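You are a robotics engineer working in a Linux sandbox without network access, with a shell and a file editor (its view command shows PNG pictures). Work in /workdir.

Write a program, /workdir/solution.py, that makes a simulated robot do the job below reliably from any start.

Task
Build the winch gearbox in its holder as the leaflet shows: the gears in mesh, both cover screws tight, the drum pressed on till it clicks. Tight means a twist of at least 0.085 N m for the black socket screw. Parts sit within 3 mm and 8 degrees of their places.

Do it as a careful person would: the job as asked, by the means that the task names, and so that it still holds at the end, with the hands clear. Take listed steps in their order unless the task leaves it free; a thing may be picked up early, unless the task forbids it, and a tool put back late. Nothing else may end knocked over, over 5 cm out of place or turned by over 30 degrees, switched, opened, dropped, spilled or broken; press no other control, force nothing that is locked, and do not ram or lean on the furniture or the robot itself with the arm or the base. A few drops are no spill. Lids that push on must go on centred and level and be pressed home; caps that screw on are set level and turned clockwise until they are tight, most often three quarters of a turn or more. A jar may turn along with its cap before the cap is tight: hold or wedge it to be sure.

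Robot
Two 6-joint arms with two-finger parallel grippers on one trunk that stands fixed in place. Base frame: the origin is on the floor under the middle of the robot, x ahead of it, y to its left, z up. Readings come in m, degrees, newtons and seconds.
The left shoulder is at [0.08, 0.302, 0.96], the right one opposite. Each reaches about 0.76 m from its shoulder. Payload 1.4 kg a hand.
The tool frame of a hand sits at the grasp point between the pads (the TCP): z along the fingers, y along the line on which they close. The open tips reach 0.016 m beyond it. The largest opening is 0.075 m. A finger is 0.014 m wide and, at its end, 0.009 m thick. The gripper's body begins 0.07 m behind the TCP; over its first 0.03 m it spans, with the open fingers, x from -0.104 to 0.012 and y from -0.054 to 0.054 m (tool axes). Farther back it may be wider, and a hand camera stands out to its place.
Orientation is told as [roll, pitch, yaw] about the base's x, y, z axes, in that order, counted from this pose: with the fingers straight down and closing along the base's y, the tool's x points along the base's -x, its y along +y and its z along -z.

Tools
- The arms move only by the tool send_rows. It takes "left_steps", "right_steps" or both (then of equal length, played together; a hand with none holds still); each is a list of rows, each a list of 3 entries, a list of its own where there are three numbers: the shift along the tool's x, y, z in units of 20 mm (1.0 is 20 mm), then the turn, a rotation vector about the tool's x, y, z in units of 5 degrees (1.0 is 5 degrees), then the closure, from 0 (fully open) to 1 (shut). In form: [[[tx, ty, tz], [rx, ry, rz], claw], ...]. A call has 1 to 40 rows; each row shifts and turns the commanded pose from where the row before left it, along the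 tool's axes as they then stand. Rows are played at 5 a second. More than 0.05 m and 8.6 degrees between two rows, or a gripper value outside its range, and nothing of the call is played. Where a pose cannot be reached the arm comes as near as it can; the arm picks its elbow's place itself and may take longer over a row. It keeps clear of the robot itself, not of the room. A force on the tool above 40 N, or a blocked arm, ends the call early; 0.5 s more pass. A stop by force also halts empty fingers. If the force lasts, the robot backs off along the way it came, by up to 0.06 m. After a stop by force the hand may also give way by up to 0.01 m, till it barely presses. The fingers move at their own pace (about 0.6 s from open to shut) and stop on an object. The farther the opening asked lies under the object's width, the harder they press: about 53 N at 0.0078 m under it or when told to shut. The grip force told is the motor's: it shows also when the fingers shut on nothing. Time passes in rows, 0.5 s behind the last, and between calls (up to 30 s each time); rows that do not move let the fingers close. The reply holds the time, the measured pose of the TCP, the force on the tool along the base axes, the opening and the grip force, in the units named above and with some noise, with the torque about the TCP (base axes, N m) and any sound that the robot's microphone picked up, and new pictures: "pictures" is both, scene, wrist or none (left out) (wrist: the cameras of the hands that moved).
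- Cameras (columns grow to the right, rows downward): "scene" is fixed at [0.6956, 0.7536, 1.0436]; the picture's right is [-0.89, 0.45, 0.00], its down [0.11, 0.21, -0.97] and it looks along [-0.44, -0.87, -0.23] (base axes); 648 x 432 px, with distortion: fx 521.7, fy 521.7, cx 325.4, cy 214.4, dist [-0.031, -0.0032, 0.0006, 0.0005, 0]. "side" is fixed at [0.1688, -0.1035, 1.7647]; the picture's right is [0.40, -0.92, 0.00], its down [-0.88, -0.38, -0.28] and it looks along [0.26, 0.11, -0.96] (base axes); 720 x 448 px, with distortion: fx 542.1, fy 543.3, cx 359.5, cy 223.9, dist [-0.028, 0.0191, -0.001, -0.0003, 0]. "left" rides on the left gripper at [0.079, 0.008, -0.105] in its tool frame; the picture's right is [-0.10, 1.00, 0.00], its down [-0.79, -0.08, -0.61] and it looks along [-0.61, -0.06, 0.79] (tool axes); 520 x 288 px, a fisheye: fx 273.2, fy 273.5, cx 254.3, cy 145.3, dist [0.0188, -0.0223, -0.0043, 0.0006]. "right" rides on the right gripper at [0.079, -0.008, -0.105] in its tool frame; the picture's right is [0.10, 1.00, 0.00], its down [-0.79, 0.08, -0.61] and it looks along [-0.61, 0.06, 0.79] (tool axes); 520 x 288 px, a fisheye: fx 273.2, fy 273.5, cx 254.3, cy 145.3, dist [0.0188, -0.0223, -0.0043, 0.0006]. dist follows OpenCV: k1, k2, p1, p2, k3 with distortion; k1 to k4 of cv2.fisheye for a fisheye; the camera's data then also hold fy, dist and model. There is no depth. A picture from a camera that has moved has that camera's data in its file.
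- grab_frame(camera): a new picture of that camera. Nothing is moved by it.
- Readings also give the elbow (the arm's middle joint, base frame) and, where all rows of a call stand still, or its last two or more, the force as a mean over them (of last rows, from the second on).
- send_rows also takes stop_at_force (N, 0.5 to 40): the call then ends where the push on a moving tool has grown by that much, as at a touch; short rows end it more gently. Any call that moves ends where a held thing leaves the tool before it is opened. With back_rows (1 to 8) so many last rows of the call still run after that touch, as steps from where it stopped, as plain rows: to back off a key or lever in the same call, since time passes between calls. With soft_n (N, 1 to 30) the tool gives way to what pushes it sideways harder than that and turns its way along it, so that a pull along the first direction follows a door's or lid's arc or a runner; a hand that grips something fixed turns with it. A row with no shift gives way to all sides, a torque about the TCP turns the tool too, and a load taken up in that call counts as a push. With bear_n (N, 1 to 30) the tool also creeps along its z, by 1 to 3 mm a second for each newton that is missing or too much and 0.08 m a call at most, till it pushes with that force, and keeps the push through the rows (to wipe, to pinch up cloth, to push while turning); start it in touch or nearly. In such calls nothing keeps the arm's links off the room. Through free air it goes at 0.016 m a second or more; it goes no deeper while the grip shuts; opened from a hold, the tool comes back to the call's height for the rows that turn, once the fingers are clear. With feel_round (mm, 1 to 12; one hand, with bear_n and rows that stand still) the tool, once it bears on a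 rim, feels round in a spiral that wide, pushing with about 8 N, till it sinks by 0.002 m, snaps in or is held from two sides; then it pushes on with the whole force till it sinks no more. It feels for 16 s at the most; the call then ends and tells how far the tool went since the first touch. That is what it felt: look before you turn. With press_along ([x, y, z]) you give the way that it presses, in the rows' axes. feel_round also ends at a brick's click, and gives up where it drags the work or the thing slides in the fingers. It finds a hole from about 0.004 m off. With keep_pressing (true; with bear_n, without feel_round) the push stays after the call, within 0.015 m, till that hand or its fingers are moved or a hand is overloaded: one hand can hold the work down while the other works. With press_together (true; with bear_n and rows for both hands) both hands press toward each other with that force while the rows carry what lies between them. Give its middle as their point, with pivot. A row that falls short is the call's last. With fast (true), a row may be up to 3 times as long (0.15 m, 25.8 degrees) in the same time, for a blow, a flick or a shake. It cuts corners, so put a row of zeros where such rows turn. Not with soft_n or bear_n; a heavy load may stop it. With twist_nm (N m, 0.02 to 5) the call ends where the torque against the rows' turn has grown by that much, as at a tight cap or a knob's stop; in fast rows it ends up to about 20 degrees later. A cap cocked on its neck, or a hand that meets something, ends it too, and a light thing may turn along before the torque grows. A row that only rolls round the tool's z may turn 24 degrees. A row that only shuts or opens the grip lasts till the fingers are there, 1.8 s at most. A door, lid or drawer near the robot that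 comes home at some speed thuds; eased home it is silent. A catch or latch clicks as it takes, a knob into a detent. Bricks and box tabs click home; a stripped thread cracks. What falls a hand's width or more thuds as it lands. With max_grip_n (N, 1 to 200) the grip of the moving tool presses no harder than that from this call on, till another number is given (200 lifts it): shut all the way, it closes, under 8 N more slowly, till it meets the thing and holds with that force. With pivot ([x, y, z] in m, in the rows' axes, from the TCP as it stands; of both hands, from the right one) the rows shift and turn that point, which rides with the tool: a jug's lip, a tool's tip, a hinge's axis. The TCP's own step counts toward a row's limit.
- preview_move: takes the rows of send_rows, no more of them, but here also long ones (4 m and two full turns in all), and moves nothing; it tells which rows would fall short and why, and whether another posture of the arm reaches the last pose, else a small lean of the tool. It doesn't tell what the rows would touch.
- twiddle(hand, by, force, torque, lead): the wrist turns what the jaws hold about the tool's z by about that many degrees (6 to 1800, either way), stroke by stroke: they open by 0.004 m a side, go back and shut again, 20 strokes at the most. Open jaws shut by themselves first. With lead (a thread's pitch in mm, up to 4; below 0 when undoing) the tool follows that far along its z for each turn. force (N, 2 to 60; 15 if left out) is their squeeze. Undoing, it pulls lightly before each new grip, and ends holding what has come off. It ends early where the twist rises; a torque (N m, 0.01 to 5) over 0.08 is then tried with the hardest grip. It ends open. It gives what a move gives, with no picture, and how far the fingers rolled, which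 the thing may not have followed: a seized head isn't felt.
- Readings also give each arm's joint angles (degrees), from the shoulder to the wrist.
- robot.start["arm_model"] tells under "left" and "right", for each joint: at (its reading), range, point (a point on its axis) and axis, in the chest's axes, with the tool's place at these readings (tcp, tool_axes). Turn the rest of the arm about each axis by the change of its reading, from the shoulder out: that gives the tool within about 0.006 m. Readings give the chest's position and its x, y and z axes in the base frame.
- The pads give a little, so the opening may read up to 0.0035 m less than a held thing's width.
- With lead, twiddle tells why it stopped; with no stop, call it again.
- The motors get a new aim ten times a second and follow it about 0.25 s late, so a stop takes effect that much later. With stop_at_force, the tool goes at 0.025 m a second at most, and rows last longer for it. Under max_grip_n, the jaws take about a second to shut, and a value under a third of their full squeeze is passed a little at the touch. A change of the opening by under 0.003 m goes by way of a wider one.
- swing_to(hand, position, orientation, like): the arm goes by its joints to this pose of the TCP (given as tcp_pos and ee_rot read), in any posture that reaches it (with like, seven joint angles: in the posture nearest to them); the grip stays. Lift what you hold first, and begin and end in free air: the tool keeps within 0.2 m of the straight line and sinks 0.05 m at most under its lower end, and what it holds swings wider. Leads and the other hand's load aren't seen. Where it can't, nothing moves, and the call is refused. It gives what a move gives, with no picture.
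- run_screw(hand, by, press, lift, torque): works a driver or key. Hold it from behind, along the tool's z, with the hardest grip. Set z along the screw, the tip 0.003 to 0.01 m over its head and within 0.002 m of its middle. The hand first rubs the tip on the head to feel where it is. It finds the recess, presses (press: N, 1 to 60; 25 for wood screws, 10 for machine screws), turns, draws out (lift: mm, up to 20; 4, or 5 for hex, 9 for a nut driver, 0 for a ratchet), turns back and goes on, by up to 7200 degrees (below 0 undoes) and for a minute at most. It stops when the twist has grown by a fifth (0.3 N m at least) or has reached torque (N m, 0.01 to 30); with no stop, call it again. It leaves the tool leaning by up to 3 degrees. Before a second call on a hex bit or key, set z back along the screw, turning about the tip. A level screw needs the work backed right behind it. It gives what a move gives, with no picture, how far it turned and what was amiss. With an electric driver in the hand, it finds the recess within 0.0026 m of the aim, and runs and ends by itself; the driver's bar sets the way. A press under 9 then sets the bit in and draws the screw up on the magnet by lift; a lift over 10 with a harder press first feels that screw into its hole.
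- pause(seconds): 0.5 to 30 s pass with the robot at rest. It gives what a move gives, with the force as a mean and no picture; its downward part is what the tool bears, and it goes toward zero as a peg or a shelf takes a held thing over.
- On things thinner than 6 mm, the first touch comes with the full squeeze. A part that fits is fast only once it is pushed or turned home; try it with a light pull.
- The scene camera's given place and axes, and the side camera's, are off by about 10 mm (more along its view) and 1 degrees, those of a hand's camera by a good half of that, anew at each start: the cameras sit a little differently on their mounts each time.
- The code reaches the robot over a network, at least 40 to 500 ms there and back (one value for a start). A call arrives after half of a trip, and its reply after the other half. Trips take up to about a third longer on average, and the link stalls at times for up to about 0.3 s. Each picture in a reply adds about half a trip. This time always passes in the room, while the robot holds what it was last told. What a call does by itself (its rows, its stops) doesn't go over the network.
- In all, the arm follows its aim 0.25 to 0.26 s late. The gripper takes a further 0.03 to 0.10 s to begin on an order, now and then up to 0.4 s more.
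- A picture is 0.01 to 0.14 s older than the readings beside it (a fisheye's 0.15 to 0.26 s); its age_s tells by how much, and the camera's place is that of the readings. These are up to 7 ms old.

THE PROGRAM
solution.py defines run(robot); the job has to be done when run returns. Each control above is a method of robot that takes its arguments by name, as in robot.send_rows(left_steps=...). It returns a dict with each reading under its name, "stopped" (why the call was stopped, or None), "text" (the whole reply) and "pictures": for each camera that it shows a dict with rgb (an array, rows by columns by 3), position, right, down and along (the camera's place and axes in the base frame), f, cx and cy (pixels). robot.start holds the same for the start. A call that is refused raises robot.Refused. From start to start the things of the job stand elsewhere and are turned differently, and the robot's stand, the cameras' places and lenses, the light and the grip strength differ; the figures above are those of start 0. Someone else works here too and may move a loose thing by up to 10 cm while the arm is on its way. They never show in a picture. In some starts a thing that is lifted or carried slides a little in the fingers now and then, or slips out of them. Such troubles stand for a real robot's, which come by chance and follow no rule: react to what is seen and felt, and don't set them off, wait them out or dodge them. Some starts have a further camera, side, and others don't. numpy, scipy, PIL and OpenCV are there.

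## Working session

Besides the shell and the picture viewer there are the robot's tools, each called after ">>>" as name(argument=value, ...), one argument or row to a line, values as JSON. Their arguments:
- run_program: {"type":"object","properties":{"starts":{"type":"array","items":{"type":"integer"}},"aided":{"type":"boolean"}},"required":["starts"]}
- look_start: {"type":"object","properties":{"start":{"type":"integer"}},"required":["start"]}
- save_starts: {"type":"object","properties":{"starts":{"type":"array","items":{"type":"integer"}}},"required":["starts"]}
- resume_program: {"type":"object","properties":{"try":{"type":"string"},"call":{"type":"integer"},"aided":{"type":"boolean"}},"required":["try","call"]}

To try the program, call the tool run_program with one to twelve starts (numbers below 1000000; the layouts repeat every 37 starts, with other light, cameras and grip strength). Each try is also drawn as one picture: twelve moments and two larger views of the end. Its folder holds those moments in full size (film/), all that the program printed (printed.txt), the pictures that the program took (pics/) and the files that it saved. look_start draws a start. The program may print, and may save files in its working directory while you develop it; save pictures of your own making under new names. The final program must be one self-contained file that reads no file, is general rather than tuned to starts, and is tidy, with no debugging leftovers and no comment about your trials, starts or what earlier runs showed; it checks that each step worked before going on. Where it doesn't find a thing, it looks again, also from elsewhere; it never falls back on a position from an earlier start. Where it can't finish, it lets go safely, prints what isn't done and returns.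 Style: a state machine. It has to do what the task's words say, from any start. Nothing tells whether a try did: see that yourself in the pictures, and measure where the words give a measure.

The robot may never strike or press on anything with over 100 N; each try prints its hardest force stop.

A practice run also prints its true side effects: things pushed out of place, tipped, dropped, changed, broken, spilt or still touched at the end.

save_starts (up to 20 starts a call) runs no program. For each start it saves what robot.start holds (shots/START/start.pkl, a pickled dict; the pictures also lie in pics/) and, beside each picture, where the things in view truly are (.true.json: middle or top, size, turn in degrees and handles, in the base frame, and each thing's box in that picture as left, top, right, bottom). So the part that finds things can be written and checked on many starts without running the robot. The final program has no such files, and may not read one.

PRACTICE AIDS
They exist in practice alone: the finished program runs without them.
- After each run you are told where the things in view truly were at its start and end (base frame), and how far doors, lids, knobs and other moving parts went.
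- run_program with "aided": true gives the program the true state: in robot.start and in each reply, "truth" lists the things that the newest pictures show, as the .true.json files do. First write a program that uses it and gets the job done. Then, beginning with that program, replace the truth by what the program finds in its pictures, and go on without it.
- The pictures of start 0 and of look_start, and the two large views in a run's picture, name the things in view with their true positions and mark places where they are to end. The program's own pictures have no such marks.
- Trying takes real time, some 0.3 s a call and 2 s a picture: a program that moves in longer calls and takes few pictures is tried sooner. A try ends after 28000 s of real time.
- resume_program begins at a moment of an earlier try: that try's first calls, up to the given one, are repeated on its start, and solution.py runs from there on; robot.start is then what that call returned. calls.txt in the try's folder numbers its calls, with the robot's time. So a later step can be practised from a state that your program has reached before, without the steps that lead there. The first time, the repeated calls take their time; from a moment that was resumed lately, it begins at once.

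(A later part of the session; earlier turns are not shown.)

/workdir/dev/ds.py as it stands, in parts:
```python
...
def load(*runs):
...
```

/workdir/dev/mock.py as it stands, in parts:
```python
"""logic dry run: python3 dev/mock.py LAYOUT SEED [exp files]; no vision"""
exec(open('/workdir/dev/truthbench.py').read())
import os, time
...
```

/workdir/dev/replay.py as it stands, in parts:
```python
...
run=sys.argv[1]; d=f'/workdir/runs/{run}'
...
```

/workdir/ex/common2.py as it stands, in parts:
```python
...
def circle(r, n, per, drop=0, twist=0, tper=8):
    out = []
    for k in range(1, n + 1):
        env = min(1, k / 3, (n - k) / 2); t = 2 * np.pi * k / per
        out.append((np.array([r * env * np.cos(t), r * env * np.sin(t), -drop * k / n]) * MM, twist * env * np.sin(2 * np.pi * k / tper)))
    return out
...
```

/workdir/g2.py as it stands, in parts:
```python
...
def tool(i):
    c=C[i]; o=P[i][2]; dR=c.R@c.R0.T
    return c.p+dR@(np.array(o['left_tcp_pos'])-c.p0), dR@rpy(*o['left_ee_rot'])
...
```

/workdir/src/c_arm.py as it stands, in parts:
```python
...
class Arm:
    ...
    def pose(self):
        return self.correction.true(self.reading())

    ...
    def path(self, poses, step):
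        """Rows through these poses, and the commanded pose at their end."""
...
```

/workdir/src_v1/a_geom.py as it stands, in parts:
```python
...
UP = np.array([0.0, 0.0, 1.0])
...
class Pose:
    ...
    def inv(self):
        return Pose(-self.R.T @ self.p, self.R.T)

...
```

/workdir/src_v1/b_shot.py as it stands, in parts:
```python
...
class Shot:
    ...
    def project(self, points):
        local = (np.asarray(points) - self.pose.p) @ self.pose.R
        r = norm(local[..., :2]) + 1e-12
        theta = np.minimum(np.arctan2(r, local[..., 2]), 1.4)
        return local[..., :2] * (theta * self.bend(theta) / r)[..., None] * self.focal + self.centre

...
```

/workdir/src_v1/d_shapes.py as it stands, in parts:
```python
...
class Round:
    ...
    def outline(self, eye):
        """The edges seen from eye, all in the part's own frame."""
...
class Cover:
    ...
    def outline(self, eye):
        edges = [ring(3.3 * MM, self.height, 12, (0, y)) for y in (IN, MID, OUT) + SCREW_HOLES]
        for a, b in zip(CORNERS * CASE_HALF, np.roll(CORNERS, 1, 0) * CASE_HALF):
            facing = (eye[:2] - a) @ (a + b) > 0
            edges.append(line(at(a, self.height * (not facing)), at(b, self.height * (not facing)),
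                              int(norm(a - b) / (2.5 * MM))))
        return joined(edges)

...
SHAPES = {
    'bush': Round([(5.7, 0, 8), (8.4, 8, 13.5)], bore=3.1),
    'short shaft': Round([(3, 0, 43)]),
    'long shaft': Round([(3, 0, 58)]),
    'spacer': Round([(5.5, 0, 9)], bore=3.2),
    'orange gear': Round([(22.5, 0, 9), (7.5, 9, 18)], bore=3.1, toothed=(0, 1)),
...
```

```bash
cd /workdir && cat src/b_shot.py src/d_shapes.py
```

```text
# --------------------------------------------------------------------------
# Pictures
# --------------------------------------------------------------------------

def sample(image, uv):
    return cv2.remap(image, uv[..., 0].astype(np.float32), uv[..., 1].astype(np.float32),
                     cv2.INTER_CUBIC, borderMode=cv2.BORDER_REPLICATE)


def disc(radius):
    return cv2.getStructuringElement(cv2.MORPH_ELLIPSE, (2 * radius + 1,) * 2)


def grown(mask, radius):
    change = cv2.dilate if radius > 0 else cv2.erode
    return change(mask.astype(np.uint8), disc(abs(radius))) > 0


def camera_pose(picture):
    u, _, v = np.linalg.svd(np.array([picture['right'], picture['down'], picture['along']]).T)
    return Pose(picture['position'], u @ v)


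class Shot:
    """A picture of a hand camera, with its fisheye lens and its place."""

    def __init__(self, picture, pose):
        self.rgb = picture['rgb'].astype(np.float32)
        self.focal = np.array([picture['f'], picture.get('fy', picture['f'])])
        self.centre = np.array([picture['cx'], picture['cy']])
        self.dist = np.array(picture['dist'], float)
        self.pose = pose
        self.tool = None
        self.located = False
        self.hidden = np.zeros(self.rgb.shape[:2], bool)
        self.mat_colour = np.array([62.0, 104.0, 92.0])

    def labels(self):
        mat = mat_mask(self.rgb) & ~self.hidden
        if mat.sum() > 3000:
            self.mat_colour = np.median(self.rgb[mat], 0)
        return colour_labels(self.rgb, self.mat_colour)

    def coloured(self, names, crop=np.s_[:]):
        return np.array([name in names for name in COLOURS])[self.labels[crop]] & ~self.hidden[crop]

    def bend(self, theta):
        k, t = self.dist, theta * theta
        return 1 + t * (k[0] + t * (k[1] + t * (k[2] + t * k[3])))

    def project(self, points):
        local = (np.asarray(points) - self.pose.p) @ self.pose.R
        r = norm(local[..., :2]) + 1e-12
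        theta = np.minimum(np.arctan2(r, local[..., 2]), 1.4)
        return local[..., :2] * (theta * self.bend(theta) / r)[..., None] * self.focal + self.centre

    def rays(self, uv):
        """Directions in the camera's own axes."""
        m = (np.asarray(uv, float) - self.centre) / self.focal
        theta = r = norm(m) + 1e-12
        for _ in range(6):
            theta = r / self.bend(theta)
        return np.concatenate([m * (np.sin(theta) / r)[..., None], np.cos(theta)[..., None]], -1)

    def on_level(self, uv, z):
        d = self.rays(uv) @ self.pose.R.T
        return self.pose.p + d * ((z - self.pose.p[2]) / np.minimum(d[..., 2], -0.02))[..., None]

    def shows(self, uv, margin=3):
        """Which pixels lie in the picture and not behind the gripper."""
        h, w = self.hidden.shape
        u, v = np.rint(uv[..., 0]).astype(int), np.rint(uv[..., 1]).astype(int)
        inside = (u >= margin) & (u < w - margin) & (v >= margin) & (v < h - margin)
        return inside & ~self.hidden[np.clip(v, 0, h - 1), np.clip(u, 0, w - 1)]

    def paint(self, solids):
        """Mask of convex solids, each given by points on it."""
        mask = np.zeros(self.hidden.shape, np.uint8)
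        for points in solids:
            hull = cv2.convexHull(np.rint(self.project(points) * 8).astype(np.int32))
            cv2.fillConvexPoly(mask, hull, 1, shift=3)
        return mask > 0

    def across(self, points, tangents):
        """Pixels of points on edges, and the directions across those edges."""
        uv = self.project(points)
        along = unit(self.project(points + tangents * 1e-4) - uv)
        return uv, np.c_[along[:, 1], -along[:, 0]]

    def edges(self, uv, normals, reach, image=None, sign=0):
        """Offset along each normal to the clearest edge within reach, and its contrast."""
        image = self.rgb if image is None else image
        t = np.arange(-reach - 1, reach + 1.01, 0.5)
        line = uv[:, None] + normals[:, None] * t[None, :, None]
        aside = np.c_[-normals[:, 1], normals[:, 0]][:, None]
        strip = sum(sample(image, line + aside * a) for a in (-0.8, 0, 0.8)) / 3
        step = (strip[:, 2:] - strip[:, :-2]).reshape(len(uv), len(t) - 2, -1)
        size = norm(step) * (step.sum(2) * np.reshape(sign, (-1, 1)) >= 0)
        i = np.argmax(size[:, 1:-1] * np.exp(-(t[2:-2] / reach) ** 2 / 2), 1) + 1
        a, b, c = (size[np.arange(len(i)), i + k] for k in (-1, 0, 1))
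        peak = np.clip((a - c) / np.minimum(a - 2 * b + c, -1e-6), -1, 1) / 4
        return t[1:-1][i] + peak, b * (b >= a) * (b >= c)


def mat_mask(rgb):
    r, g, b = cv2.split(cv2.GaussianBlur(rgb, (0, 0), 1.0) + 2)
    return (g > 1.15 * r) & (g > 0.93 * b) & (g > 30) & (b > 0.55 * g)


# Colours relative to the mat's: log of red over green, log of blue over green, log of the
# brightness; then how much each of these varies.
COLOURS = {
    'mat': (0.03, 0.00, 0.00, 0.08, 0.04, 0.35),
    'table': (0.62, -0.14, 0.40, 0.07, 0.06, 0.35),
    'beech': (0.69, -0.31, 0.25, 0.06, 0.08, 0.45),
    'glass': (0.26, 0.12, 0.12, 0.07, 0.035, 0.20),
    'white': (0.46, 0.07, 0.55, 0.07, 0.05, 0.50),
    'grey': (0.46, 0.17, -0.25, 0.07, 0.06, 0.25),
    'black': (0.30, 0.12, -1.30, 0.25, 0.15, 0.42),
    'bronze': (0.75, -0.70, -0.10, 0.13, 0.28, 0.60),
    'orange': (1.07, -0.60, 0.00, 0.12, 0.25, 0.50),
    'red': (1.45, 0.07, -0.10, 0.20, 0.10, 0.50),
    'blue': (0.05, 0.80, 0.00, 0.14, 0.15, 0.50),
    'purple': (0.69, 0.66, 0.30, 0.10, 0.17, 0.45),
}


def colour_labels(rgb, mat_colour):
    """For each pixel, the number of the likeliest of COLOURS."""
    r, g, b = cv2.split(np.log((cv2.GaussianBlur(rgb, (0, 0), 0.7) + 3) / np.float32(mat_colour + 3)))
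    features = (r - g, b - g, (r + g + b) / 3)
    costs = [sum(((f - c[k]) / c[k + 3]) ** 2 + 2 * np.log(c[k + 3]) for k, f in enumerate(features))
             for c in COLOURS.values()]
    return np.argmin(costs, 0).astype(np.uint8)


def grid_points(shot):
    """Pixels on the mat's lines, and the directions across those lines."""
    on_mat = grown(mat_mask(shot.rgb) & ~shot.hidden, -3)
    on_mat[:3] = on_mat[-3:] = on_mat[:, :3] = on_mat[:, -3:] = False
    light = cv2.GaussianBlur(np.log(shot.rgb @ np.float32([0.4, 0.4, 0.2]) + 8), (0, 0), 1.1)
    gx, gy, xx, yy, xy = (cv2.Sobel(light, cv2.CV_32F, a, b) / (8 if a + b == 1 else 4)
                          for a, b in ((1, 0), (0, 1), (2, 0), (0, 2), (1, 1)))
    half = np.hypot((xx - yy) / 2, xy)
    sharp, flat = (xx + yy) / 2 - half, (xx + yy) / 2 + half
    angle = np.arctan2(-2 * xy, yy - xx) / 2
    t = -(gx * np.cos(angle) + gy * np.sin(angle)) / np.minimum(sharp, -1e-6)
    du, dv = t * np.cos(angle), t * np.sin(angle)
    ridge = on_mat & (sharp < -0.006) & (abs(du) < 0.55) & (abs(dv) < 0.55) & (abs(flat) < -0.6 * sharp)
    weight = np.where(on_mat & (sharp < 0), sharp * sharp, 0)
    c, s = (cv2.GaussianBlur(weight * f(2 * angle), (0, 0), 1.8)[ridge] for f in (np.cos, np.sin))
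    v, u = np.nonzero(ridge)
    angle = np.arctan2(s, c) / 2
    return np.c_[u + du[ridge], v + dv[ridge]], np.c_[np.cos(angle), np.sin(angle)]


def locate_on_grid(shot, sigma):
    """The camera's pose that puts the mat's lines on multiples of GRID, and its covariance.

    sigma is how far off shot.pose may be (three radians, three metres). The fit starts on a
    patch and grows from there. None if the lines do not agree on a pose.
    """
    uv, normals = grid_points(shot)
    prior = shot.pose
    spots = shot.on_level(uv, MAT)
    run = unit(shot.on_level(uv + normals[:, ::-1] * [-1, 1], MAT) - spots)
    keep = (norm(spots - prior.p) < 0.4) & (unit(spots - prior.p)[:, 2] < -0.3) & (abs(run).max(1) > 0.93)
    if keep.sum() < 120:
        return None
    uv, normals, spots, run = uv[keep], normals[keep], spots[keep], run[keep]
    rays, axis = shot.rays(uv), (abs(run[:, 0]) > abs(run[:, 1])).astype(int)
    rows = np.arange(len(uv))
    pixel = abs((shot.on_level(uv + normals, MAT) - spots)[rows, axis]) + 1e-5
    stiffness = np.diag(1 / np.square(sigma))

    seeds = spots[::max(1, len(spots) // 60)]
    patches = norm(spots[None] - seeds[:, None]) < 0.035
    waves = np.array([(patches & (axis == k)) @ np.exp(2j * np.pi * spots[:, k] / GRID) for k in (0, 1)])
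    merit = abs(waves).min(0)
    best = None
    for _ in range(5):
        seed = np.argmax(merit)
        merit[norm(seeds - seeds[seed]) < 0.04] *= 0.3
        pose = prior.shifted(at(-np.angle(waves[:, seed]) * GRID / 2 / np.pi, 0))
        away = norm(spots - seeds[seed])
        for radius in (35, 35, 45, 55, 70, 85, 100, 130, 170, 220, 500, 999, 999, 999, 999):
            d = rays @ pose.R.T
            arm = d * ((MAT - pose.p[2]) / d[:, 2])[:, None]
            miss = wrap((pose.p + arm)[rows, axis], GRID) / pixel
            slope = np.eye(3)[axis] - np.outer(d[rows, axis] / d[:, 2], UP)
            J = np.c_[cross(arm, slope), slope] / pixel[:, None]
            scale = 0.7 if radius == 999 else np.maximum(2 * MM / pixel, 0.7)
            weight = (away < radius * MM) / (1 + (miss / scale) ** 2) ** 2
            H = (J.T * weight) @ J + stiffness
            pose = pose.nudged(-np.linalg.solve(H, J.T @ (weight * miss) + stiffness @ pose.minus(prior)))
        share = np.mean(abs(miss) < 0.7)
        if best is None or share > best[0]:
            best = share, pose, np.linalg.inv(H)
        if share > 0.8:
            break
    share, pose, covariance = best
    if share < 0.6:
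        return None
    return pose.shifted(at(-np.round((pose.p - prior.p) / GRID) * GRID, 0)), covariance


# --------------------------------------------------------------------------
# The gripper's shape, in the tool frame
# --------------------------------------------------------------------------

OPENING = 0.075
TIP = 12.5 * MM                     # how far the fingertips reach beyond the TCP
BACK = 7 * MM                       # the fingers' face toward the camera
FINGER_Z = np.array([12.5, 4.5, -3.5, -11.5, -19.5, -33.5, -48.5, -59, -72]) * MM
FINGER_THICK = np.array([2.06, 3.47, 4.92, 6.23, 9.05, 15.0, 21.2, 26, 27]) * MM
FINGER_FRONT = np.array([[7, -0.7, 12.5], [-3.5, -0.66, 12.5], [-13.85, -0.48, 2.5], [-22.5, -0.12, -7.5],
                         [-31.4, 0.54, -17.5], [-40.8, 1.2, -27.5], [-68, 2, -47], [-104, 3, -57],
                         [-104, 3, -72]]) * MM


def finger_outline(width):
    """Points and tangents on the outline of both open fingers, as their camera sees it."""
    def outer(z):
        return np.c_[np.full(len(z), BACK), np.interp(-z, -FINGER_Z, FINGER_THICK), z]

    def front(s):
        return np.array([np.interp(s, range(len(FINGER_FRONT)), c) for c in FINGER_FRONT.T]).T

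    z, s = np.linspace(11, -48, 30) * MM, np.linspace(0.2, 5, 25)
    points = np.r_[outer(z), front(s), [[BACK, 0.7 * MM, TIP]] * 3] + [0, width / 2, 0]
    tangents = unit(np.r_[outer(z - MM) - outer(z + MM), front(s - 0.05) - front(s + 0.05), [[0, 1, 0]] * 3])
    return np.r_[points, points * [1, -1, 1]], np.r_[tangents, -tangents * [1, -1, 1]]


def finger_sections(width):
    """The four corners of each finger at each height of FINGER_Z."""
    front = np.interp(-FINGER_Z, -FINGER_FRONT[1:, 2], FINGER_FRONT[1:, 0])
    one = np.array([[[x, width / 2 + y, z] for x in (BACK, f) for y in (-0.6 * MM, t)]
                    for z, t, f in zip(FINGER_Z, FINGER_THICK, front)])
    return one, one * [1, -1, 1]


def gripper_mask(shot, tool, width):
    solids = [tool @ finger[k:k + 2].reshape(-1, 3)
              for finger in finger_sections(width) for k in range(len(FINGER_Z) - 1)]
    solids += [tool @ np.array([[x, y + dy, z] for x in (0.012, -0.104) for dy in (0, 0.02)
                                for z in (-0.064, -0.09)]) for y in np.arange(-0.07, 0.06, 0.02)]
    return grown(shot.paint(solids), 2)


def camera_on_tool(pictures, nominal, width):
    """Where the camera truly sits on the tool, from the fingers' outline in its pictures."""
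    points, tangents = finger_outline(width)
    shots = [Shot(picture, nominal) for picture in pictures]
    view = shots[0]
    light = np.mean([cv2.GaussianBlur(np.log(s.rgb.max(2) + 10), (0, 0), 2) for s in shots], 0)

    def contrast(shift):
        view.pose = nominal.shifted(shift)
        uv, normals = view.across(points, tangents)
        outside, inside = sample(light, np.stack([uv + 3 * normals, uv - 3 * normals]))
        return np.clip(outside - inside, -0.4, 0.4).sum()

    steps = np.arange(-12, 13) * 2 * MM
    shifts = np.stack(np.meshgrid(steps, steps[4:-4], steps), -1).reshape(-1, 3)
    pose = nominal.shifted(max(shifts[norm(shifts) < 0.028], key=contrast))
    stiffness = np.diag(1 / np.square([0.007] * 3 + [0.008] * 3))
    for reach in (6, 4, 3, 2, 2, 2):
        view.pose = pose
        uv, normals = view.across(points, tangents)
        J = np.zeros((len(uv), 6))
        for k in range(6):
            view.pose = pose.nudged(np.eye(6)[k] * 1e-5)
            J[:, k] = ((view.project(points) - uv) * normals).sum(1) / 1e-5
        H, g = stiffness.copy(), -stiffness @ pose.minus(nominal)
        for shot in shots:
            offset, strength = shot.edges(uv, normals, reach, sign=1)
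            weight = np.clip(strength / 20, 0, 1) ** 2 / (1 + (offset * 4 / reach) ** 2) * 8 / len(shots)
            H += (J.T * weight) @ J
            g += J.T @ (weight * offset)
        pose = pose.nudged(np.linalg.solve(H, g))
    return pose


# --------------------------------------------------------------------------
# The shapes of the parts, and fitting them to pictures
# --------------------------------------------------------------------------

CORNERS = np.array([[-1, -1], [-1, 1], [1, 1], [1, -1]])


def ring(radius, z, count=24, centre=(0.0, 0.0)):
    """Points and tangents on a level circle."""
    a = np.arange(count) * 2 * np.pi / count
    return (at(centre, z) + radius * np.c_[np.cos(a), np.sin(a), 0 * a], np.c_[-np.sin(a), np.cos(a), 0 * a])


def line(a, b, count=8):
    """Points and tangents on a straight edge, without its ends."""
    a, b = np.array(a, float), np.array(b, float)
    return a + (b - a) * np.linspace(0.1, 0.9, count)[:, None], np.tile(unit(b - a), (count, 1))


def box(half, low, high, centre=(0.0, 0.0)):
    """The corners of an upright box."""
    return np.array([at(centre + corner * half, z) for corner in CORNERS for z in (low, high)])


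def joined(edges):
    return np.concatenate([e[0] for e in edges]), np.concatenate([e[1] for e in edges])


class Round:
    """A part that is round about its upright axis, given in millimetres from its foot.

    steps are its cylinders (radius, bottom, top); teeth reach beyond those named in toothed.
    """

    def __init__(self, steps, bore=0.0, toothed=()):
        self.steps = np.array(steps, float) * MM
        self.bore = bore * MM
        self.outer = self.steps.copy()
        self.outer[list(toothed), 0] += 1.5 * MM
        self.height = self.steps[-1, 2]
        self.radius = self.outer[:, 0].max()

    def outline(self, eye):
        """The edges seen from eye, all in the part's own frame."""
        edges = [ring(self.bore, self.height)] if self.bore else []
        for r, low, high in self.steps:
            edges += [ring(r, z, 24 if r < 0.012 else 48) for z in (low, high)]
            for side in (-1, 1):
                a = np.arctan2(eye[1], eye[0]) + side * np.arccos(r / max(r, norm(eye[:2])))
                flank = r * np.array([np.cos(a), np.sin(a)])
                edges.append(line(at(flank, low), at(flank, high), 1 + int((high - low) / (1.2 * MM))))
        points, tangents = joined(edges)
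        d = eye - points
        seen = np.ones(len(points), bool)
        for r, low, high in self.steps:
            t0, t1 = np.sort([(z - points[:, 2]) / d[:, 2] for z in (low + 0.05 * MM, high - 0.05 * MM)], 0)
            t0 = np.maximum(t0, 0)
            t = np.clip(-(points * d)[:, :2].sum(1) / (norm(d[:, :2]) ** 2 + 1e-12), t0, t1)
            seen &= (t1 <= t0) | (norm((points + t[:, None] * d)[:, :2]) > r - 0.05 * MM)
        return points[seen], tangents[seen]

    def solids(self):
        """Points on each of its cylinders."""
        return [np.r_[ring(r, low)[0], ring(r, high)[0]] for r, low, high in self.outer]

    def skin(self):
        return np.concatenate(self.solids() + [np.zeros((1, 3))])


# The case, in a frame on the table under its middle; its length runs along y.
CASE_HALF = np.array([27, 66]) * MM
FLOOR, POST_TOP = 16 * MM, 42 * MM
POST_HALF, POST_SPAN = 14 * MM, np.array([51, 65]) * MM
IN, MID, OUT = 38 * MM, 8 * MM, -22 * MM
SCREW_HOLES = (58 * MM, -58 * MM)
CASE_SOLIDS = [box(CASE_HALF, 4 * MM, FLOOR)] + [
    box((POST_HALF, np.ptp(POST_SPAN) / 2), FLOOR, POST_TOP, (0, s * POST_SPAN.mean())) for s in (-1, 1)]
HOLDER = box((37 * MM, 87 * MM), 0, 12 * MM)

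# The block with the shafts and the key, and the cover's rest, in frames of the same kind.
BLOCK_HALF, BLOCK_TOP, HOLE_FLOOR = np.array([26, 104]) * MM, 24 * MM, 8 * MM
BLOCK_HOLES, KEY_HOLE = np.array([85, 51, 17, -17, -51]) * MM, -85 * MM
BLOCK = box(BLOCK_HALF, 0, BLOCK_TOP)
KEY_HANDLE = box((34 * MM, 8 * MM), 78 * MM, 94 * MM, (0, KEY_HOLE))
REST_TOP = 10 * MM
REST_BARS = [box((32 * MM, 5 * MM), 0, REST_TOP, (0, y)) for y in (-43 * MM, 43 * MM)]


class Cover:
    """The clear plate, in a frame under its middle with the case's axes."""
    height = 6 * MM
    radius = norm(CASE_HALF)

    def outline(self, eye):
        edges = [ring(3.3 * MM, self.height, 12, (0, y)) for y in (IN, MID, OUT) + SCREW_HOLES]
        for a, b in zip(CORNERS * CASE_HALF, np.roll(CORNERS, 1, 0) * CASE_HALF):
            facing = (eye[:2] - a) @ (a + b) > 0
            edges.append(line(at(a, self.height * (not facing)), at(b, self.height * (not facing)),
                              int(norm(a - b) / (2.5 * MM))))
        return joined(edges)

    def solids(self):
        return [box(CASE_HALF, 0, self.height)]

    def skin(self):
        return np.array([at(CASE_HALF * (x, y), 0) for x in np.linspace(-1, 1, 5) for y in np.linspace(-1, 1, 11)])


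SHAPES = {
    'bush': Round([(5.7, 0, 8), (8.4, 8, 13.5)], bore=3.1),
    'short shaft': Round([(3, 0, 43)]),
    'long shaft': Round([(3, 0, 58)]),
    'spacer': Round([(5.5, 0, 9)], bore=3.2),
    'orange gear': Round([(22.5, 0, 9), (7.5, 9, 18)], bore=3.1, toothed=(0, 1)),
    'pinion': Round([(7.5, 0, 9), (5.4, 9, 18)], bore=3.0, toothed=(0,)),
    'blue gear': Round([(22.5, 0, 9)], bore=3.1, toothed=(0,)),
    'cover': Cover(),
    'screw': Round([(2.8, 0, 10), (4.8, 10, 16)]),
    'drum': Round([(15, 0, 2), (8.5, 2, 20), (15, 20, 22)]),
}


def case_outline(eye):
    w = CASE_HALF[0]
    edges = [ring(6 * MM, FLOOR, centre=(0, y)) for y in (IN, MID, OUT)]
    edges += [ring(2.75 * MM, POST_TOP, 16, (0, y)) for y in SCREW_HOLES]
    for s in (-1, 1):
        edges.append(line([s * w, -0.05, FLOOR], [s * w, 0.05, FLOOR], 30))
        for y in POST_SPAN * s:
            edges.append(line([-POST_HALF, y, POST_TOP], [POST_HALF, y, POST_TOP], 12))
        for x in (-POST_HALF, POST_HALF):
            edges.append(line([x, s * POST_SPAN[0], POST_TOP], [x, s * POST_SPAN[1], POST_TOP]))
    return joined(edges)


def block_outline(eye):
    corners = [at(corner * BLOCK_HALF, BLOCK_TOP) for corner in CORNERS]
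    edges = [line(a, b, int(norm(a - b) / (4 * MM))) for a, b in zip(corners, np.roll(corners, 1, 0))]
    return joined(edges + [ring(3.3 * MM, BLOCK_TOP, 12, (0, y)) for y in BLOCK_HOLES])


def above(shape, level):
    """The outline of a shape without what lies under a level of its own frame."""
    def outline(eye):
        points, tangents = shape.outline(eye)
        return points[points[:, 2] >= level], tangents[points[:, 2] >= level]
    return outline


def freedom(turns=(0, 0, 0), shifts=(0, 0, 0), axes=np.eye(3)):
    """Covariance of a pose that may be off by these degrees and millimetres along the axes."""
    B = np.kron(np.eye(2), axes)
    return B @ np.diag(np.square(np.r_[np.radians(turns), np.array(shifts) * MM] + 1e-6)) @ B.T


def align(shot, outline, pose, covariance, search=0):
    """The pose that lays an outline on the picture's edges, and the share of it found there.

    With search, the best of the shifts up to that many sigmas is taken as the start.
    """
    def edges_at(pose):
        points, tangents = outline(pose.inv() @ shot.pose.p)
        points = pose @ points
        uv, normals = shot.across(points, tangents @ pose.R.T)
        seen = shot.shows(uv)
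        points, uv, normals = points[seen], uv[seen], normals[seen]
        slope = np.array([((shot.project(points + d * 1e-5) - uv) * normals).sum(1) for d in np.eye(3)]).T / 1e-5
        return uv, normals, np.c_[cross(points - pose.p, slope), slope]

    prior, stiffness = pose, np.linalg.inv(covariance)
    uv, normals, J = edges_at(pose)
    if len(uv) < 12:
        return pose, 0.0
    if search:
        pose = pose.shifted(best_shift(shot, pose, outline, covariance[3:, 3:] * search ** 2))
    for reach in (3, 2, 1.5, 1.5):
        uv, normals, J = edges_at(pose)
        if len(uv) < 12:
            return pose, 0.0
        offset, contrast = shot.edges(uv, normals, reach)
        weight = 4 * np.clip(contrast / 12, 0, 1) ** 2 / (1 + (offset * 3 / reach) ** 2) ** 2
        H = (J.T * weight) @ J + stiffness
        pose = pose.nudged(np.linalg.solve(H, J.T @ (weight * offset) - stiffness @ pose.minus(prior)))
    return pose, float(np.mean((abs(offset) < 0.7) * np.clip(contrast / 10, 0, 1)))


def best_shift(shot, pose, outline, spread):
    """The shift within the ellipsoid spread at which the outline meets the most contrast."""
    points, tangents = outline(pose.inv() @ shot.pose.p)
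    points = pose @ points
    normals = shot.across(points, tangents @ pose.R.T)[1]
    sizes, axes = np.linalg.eigh(spread)
    pixel = norm(pose.p - shot.pose.p) / shot.focal[0]
    counts = np.minimum(np.ceil(np.sqrt(sizes[1:]) / pixel / 1.2), 14).astype(int)
    grid = np.stack(np.meshgrid(*(np.linspace(-1, 1, 2 * n + 1) for n in counts)), -1).reshape(-1, 2)
    grid = grid[norm(grid) <= 1]
    shifts = (grid * np.sqrt(sizes[1:])) @ axes[:, 1:].T
    uv = shot.project(points + shifts[:, None])
    contrast = norm(sample(shot.rgb, uv + normals) - sample(shot.rgb, uv - normals))
    merit = (np.sqrt(np.minimum(contrast, 60)) * shot.shows(uv)).mean(1)
    return shifts[np.argmax(merit * (1 - 0.1 * norm(grid) ** 2))]
```

```bash
cd /workdir && cat dev/replay.py dev/ds.py; sed -n '/^def shaft_fit/,/^def [a-r]/p' src/f_bench.py; sed -n '/^def between_pads/,/^def /p' src/g_plan.py; sed -n 1,60p src/g_plan.py
```

```text
import sys,os,pickle,numpy as np
run=sys.argv[1]; d=f'/workdir/runs/{run}'
f=open(d+'/log.pkl','rb'); LOG=[]
while True:
    try: LOG.append(pickle.load(f))
    except EOFError: break
os.makedirs('/tmp/rp_'+run,exist_ok=True); os.chdir('/tmp/rp_'+run)
G={'__name__':'sol'}; exec(compile(open(d+'/solution.py').read(),'sol','exec'),G)
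class R:
    class Refused(Exception): pass
    start=LOG[0][2]; i=0
    def __getattr__(s,n):
        def f(**k):
            s.i+=1; assert LOG[s.i][0]==n,(s.i,n); return LOG[s.i][2]
        return f
r=R(); out=[]; look=G['Arm'].look; P=lambda p: p and (p.p.copy(),p.R.copy())
def lk(self,picture=None):
    s=look(self,picture); J=G['JOB']; who=[sys._getframe(i).f_code.co_name for i in (1,2,3)]
    if picture is None:
        pl=J.plan
        out.append(dict(n=r.i,who=who,hand=self.hand,rgb=s.rgb.astype(np.uint8),focal=s.focal,centre=s.centre,dist=s.dist,pose=P(s.pose),tool=P(s.tool),hidden=np.packbits(s.hidden),located=s.located,width=self.width,
            truth=LOG[r.i][2].get('truth'),kind=pl and pl.thing.kind,thing=pl and P(pl.thing.pose),held=P(J.held),case=P(J.bench.case),step=pl and pl.step and tuple(pl.step),level=sys._getframe(1).f_locals.get('level')))
    return s
G['Arm'].look=lk; G['show']=lambda *a,**k:None
G['run'](r); pickle.dump(dict(shots=out,truth0=LOG[0][2].get('truth')),open(f'/workdir/v/ds_{run}.pkl','wb')); print(run,len(out),r.i,len(LOG))
from lib import *
NAMES={'bush':'bush','short shaft':'short steel','long shaft':'long steel','spacer':'spacer','orange gear':'orange','pinion':'pinion','blue gear':'blue','cover':'gearbox cover','screw':'socket screw','drum':'drum','case':'gearbox case'}
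def load(*runs):
    out=[]
    for run in runs:
        D=pickle.load(open(f'/workdir/v/ds_{run}.pkl','rb')); S=[]
        for d in D['shots']:
            s=Shot.__new__(Shot); s.__dict__=dict(d); s.rgb=d['rgb'].astype(np.float32); s.hidden=np.unpackbits(d['hidden']).reshape(288,520)>0; s.mat_colour=np.array([62.,104,92]); s.run=run
            for k in ('pose','tool','thing','held','case'): setattr(s,k,d[k] and Pose(*d[k]))
            s.step=d['step'] and Step(*d['step']); S.append(s)
        c0=[np.array(t['centre'])-s.case.p for s in S for t in s.truth or [] if 'gearbox case' in t['name'] and s.case]
        shift=at(np.mean(c0[:12],0),0)
        for s in S: s.shift=shift
        out+=S
    return out
def true_of(s,kind,near):
    c=[t for t in s.truth or [] if NAMES[kind] in t['name']]
    if not c: return None
    t=min(c,key=lambda t:norm(np.array(t['centre'])-s.shift-near))
    return np.array(t['centre'])-s.shift-UP*(SHAPES[kind].height/2), t['tilt']
def mm(v): return np.round(np.asarray(v)*1e3,1)
def shaft_fit(shot, pose, doubt):
    """A shaft's pose in the block, the share of its edges found, and that of a long one's upper end."""
    pose, share = align(shot, above(SHAPES['short shaft'], BLOCK_TOP - HOLE_FLOOR + 2 * MM), pose,
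                        freedom((0.7, 0.7, 0), (doubt, doubt, 0)), 1.5)
    upper = above(SHAPES['long shaft'], SHAPES['short shaft'].height + 3 * MM)
    return pose, share, align(shot, upper, pose, freedom((0.3, 0.3, 0)))[1]


def top_view(shots, colours, z, farthest=0.5):
    """For each of CELLS, the share of the views that show these colours at that height; -1 if none."""
    votes, total = np.zeros((2,) + CELLS.shape[:2], np.float32)
    for shot in shots:
        way = CELLS + (UP * z - shot.pose.p)
        near = (norm(way) < farthest) & (way @ shot.pose.R[:, 2] > 0.5 * norm(way))
        uv = shot.project(way[near] + shot.pose.p)
        seen = shot.shows(uv)
        near[near] = seen
        u, v = np.rint(uv[seen]).astype(int).T
        weight = norm(way[near]) ** -3
        votes[near] += weight * shot.coloured(colours)[v, u]
        total[near] += weight
    return np.where(total > 0, votes / (total + 1e-9), -1)


def find_slab(view, half):
def between_pads(kind, held):
    """The pose in the tool frame that a part takes once the pads have squeezed it."""
    height, R = GRIPS[kind].height, held.R
    for k in (2, 1) if kind == 'cover' else (2,):
        R = turn(cross(R[:, k], unit(R[:, k] * [1, 0, 1]))) @ R
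    return Pose((held @ at((0, 0), height)) * [1, 0, 1] - R[:, 2] * height, R)


def swivel(arm, pose):


# --------------------------------------------------------------------------
# How to take a part, where to put it, and the way there
# --------------------------------------------------------------------------

# A step of the leaflet: the part, its place along the case, and the heights over the table
# at which its foot enters and at which it is seated.
Step = collections.namedtuple('Step', 'kind place entry seat')
LEAFLET = [Step(kind, place, entry * MM, seat * MM) for kind, place, entry, seat in (
    ('bush', IN, 16, 8), ('bush', OUT, 16, 8), ('bush', MID, 16, 8),
    ('short shaft', IN, 21.5, 7.5), ('short shaft', MID, 21.5, 7.5), ('long shaft', OUT, 21.5, 7.5),
    ('spacer', OUT, 65.5, 21.5), ('orange gear', MID, 50.5, 21.5), ('pinion', IN, 50.5, 21.5),
    ('blue gear', OUT, 65.5, 30.5), ('cover', 0, 65.5, 42),
    ('screw', SCREW_HOLES[0], 48, 42), ('screw', SCREW_HOLES[1], 48, 42), ('drum', OUT, 65.5, 48))]

# How far over a part's foot the fingertips end, its width there, and the most that the
# fingers may lean when it is fitted.
Grip = collections.namedtuple('Grip', 'height width lean')
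GRIPS = {kind: Grip(height * MM, width * MM, lean) for kind, height, width, lean in (
    ('bush', 8.4, 17, 25), ('short shaft', 31, 6, 50), ('long shaft', 46, 6, 50), ('spacer', 2, 11, 20),
    ('orange gear', 10.5, 18, 15), ('pinion', 10.5, 11, 15), ('blue gear', 2, 48, 15),
    ('cover', 1, 54, 15), ('screw', 10.7, 10, 25), ('drum', 8, 30, 15))}
TILTS = (0, 5, -7, 10, 15, 20, 25, 30, 40, 50)
LET_GO = 7 * MM                     # how much wider than a part the fingers open to leave it


def grasp_of(thing, yaw, tilt, roll=0.0):
    """The tool's pose for gripping a thing, with the heading counted from the thing's own."""
    grip, slope = GRIPS[thing.kind], np.sin(np.radians(abs(roll)))
    point = thing.pose @ at((0, 0), grip.height)
    point[2] = max(point[2], TABLE + 1.2 * MM + (grip.width / 2 + 14 * MM) * slope)
    return tips_at(point, attitude(thing.pose.yaw + yaw, tilt, roll))


def between_pads(kind, held):
    """The pose in the tool frame that a part takes once the pads have squeezed it."""
    height, R = GRIPS[kind].height, held.R
    for k in (2, 1) if kind == 'cover' else (2,):
        R = turn(cross(R[:, k], unit(R[:, k] * [1, 0, 1]))) @ R
    return Pose((held @ at((0, 0), height)) * [1, 0, 1] - R[:, 2] * height, R)


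def swivel(arm, pose):
    """The tool's heading, counted from the direction in which the arm reaches out."""
    out = pose.p - arm_base(arm.hand)
    return wrap(pose.yaw - np.degrees(np.arctan2(out[1], out[0])))


def rate(arm, relief, pose, widths, rise, sight):
    """How good a pose is by reach, room and the view of the points sight; -inf if impossible."""
    if abs(swivel(arm, pose)) > 125 or posture(arm.hand, pose)[2] < -0.025:
        return -np.inf
    spare = arm.spare(pose, rise)
    room = relief.room(pose, *widths) if spare > 3 * MM else 0
    if not room:
        return -np.inf
    view = relief.seen((pose.shifted(UP * rise / 2) @ arm.mount).p, sight)
    across = max(0, -SIDE[arm.hand] * pose.p[1])
    return (min(spare / 0.03, 1) + min(np.log(room), 1.8) + 2 * view - (swivel(arm, pose) / 110) ** 2 / 2
```

```bash
cd /workdir && (python3 dev/replay.py 031_start2 & python3 dev/replay.py 031_start7; wait) 2>&1 | tail -5
```

```text
    s.i+=1; assert LOG[s.i][0]==n,(s.i,n); return LOG[s.i][2]
                   ^^^^^^^^^^^^^^
AssertionError: (1, 'preview_move')

031_start7 0 1 736
```

```bash
cd /workdir && sed -i "s/^r=R(); out=\[\]/G['previews']=lambda r:None\nr=R(); out=[]/" dev/replay.py && (python3 dev/replay.py 031_start2 & python3 dev/replay.py 031_start7; wait) 2>&1 | tail -5
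cat > /tmp/t3.py <<'E'
import sys; sys.path.insert(0,'/workdir/dev')
from ds import *
S=load('031_start2','031_start7','030_start29','030_start2')
tiles=[]
for s in S:
    if s.who[0]=='carry' and s.kind and 'shaft' in s.kind:
        P=s.tool@s.held; c=s.project(P.p+UP*.004); u,v=int(c[0]),int(c[1]); Z=5; h=36
        im=cv2.resize(cv2.getRectSubPix(s.rgb,(2*h,2*h+20),(u,v-8)),None,fx=Z,fy=Z,interpolation=cv2.INTER_CUBIC).clip(0,255).astype(np.uint8)
        pts,_=SHAPES[s.kind].outline(P.inv()@s.pose.p)
        for q in s.project(P@pts)[::2]:
            cv2.circle(im,(int((q[0]-u+h)*Z),int((q[1]-(v-8)+h+10)*Z)),1,(255,0,0),-1)
        cv2.putText(im,f'{s.run[2:]} {s.n} {s.kind[:5]}',(3,14),0,.5,(255,255,0),1); tiles.append(im)
while len(tiles)%4: tiles.append(0*tiles[0])
cv2.imwrite('/workdir/v/t.png',np.vstack([np.hstack(tiles[i:i+4]) for i in range(0,len(tiles),4)])[:,:,::-1])
E
python3 /tmp/t3.py
```

```text
search: stopped in row 5 (right hand): the arm was blocked (arm near the robot's body); the commanded pose is now the measured one
thread: the screw does not go in
thread: the screw does not go in
thread: the screw does not go in
031_start7 104 735 736
```

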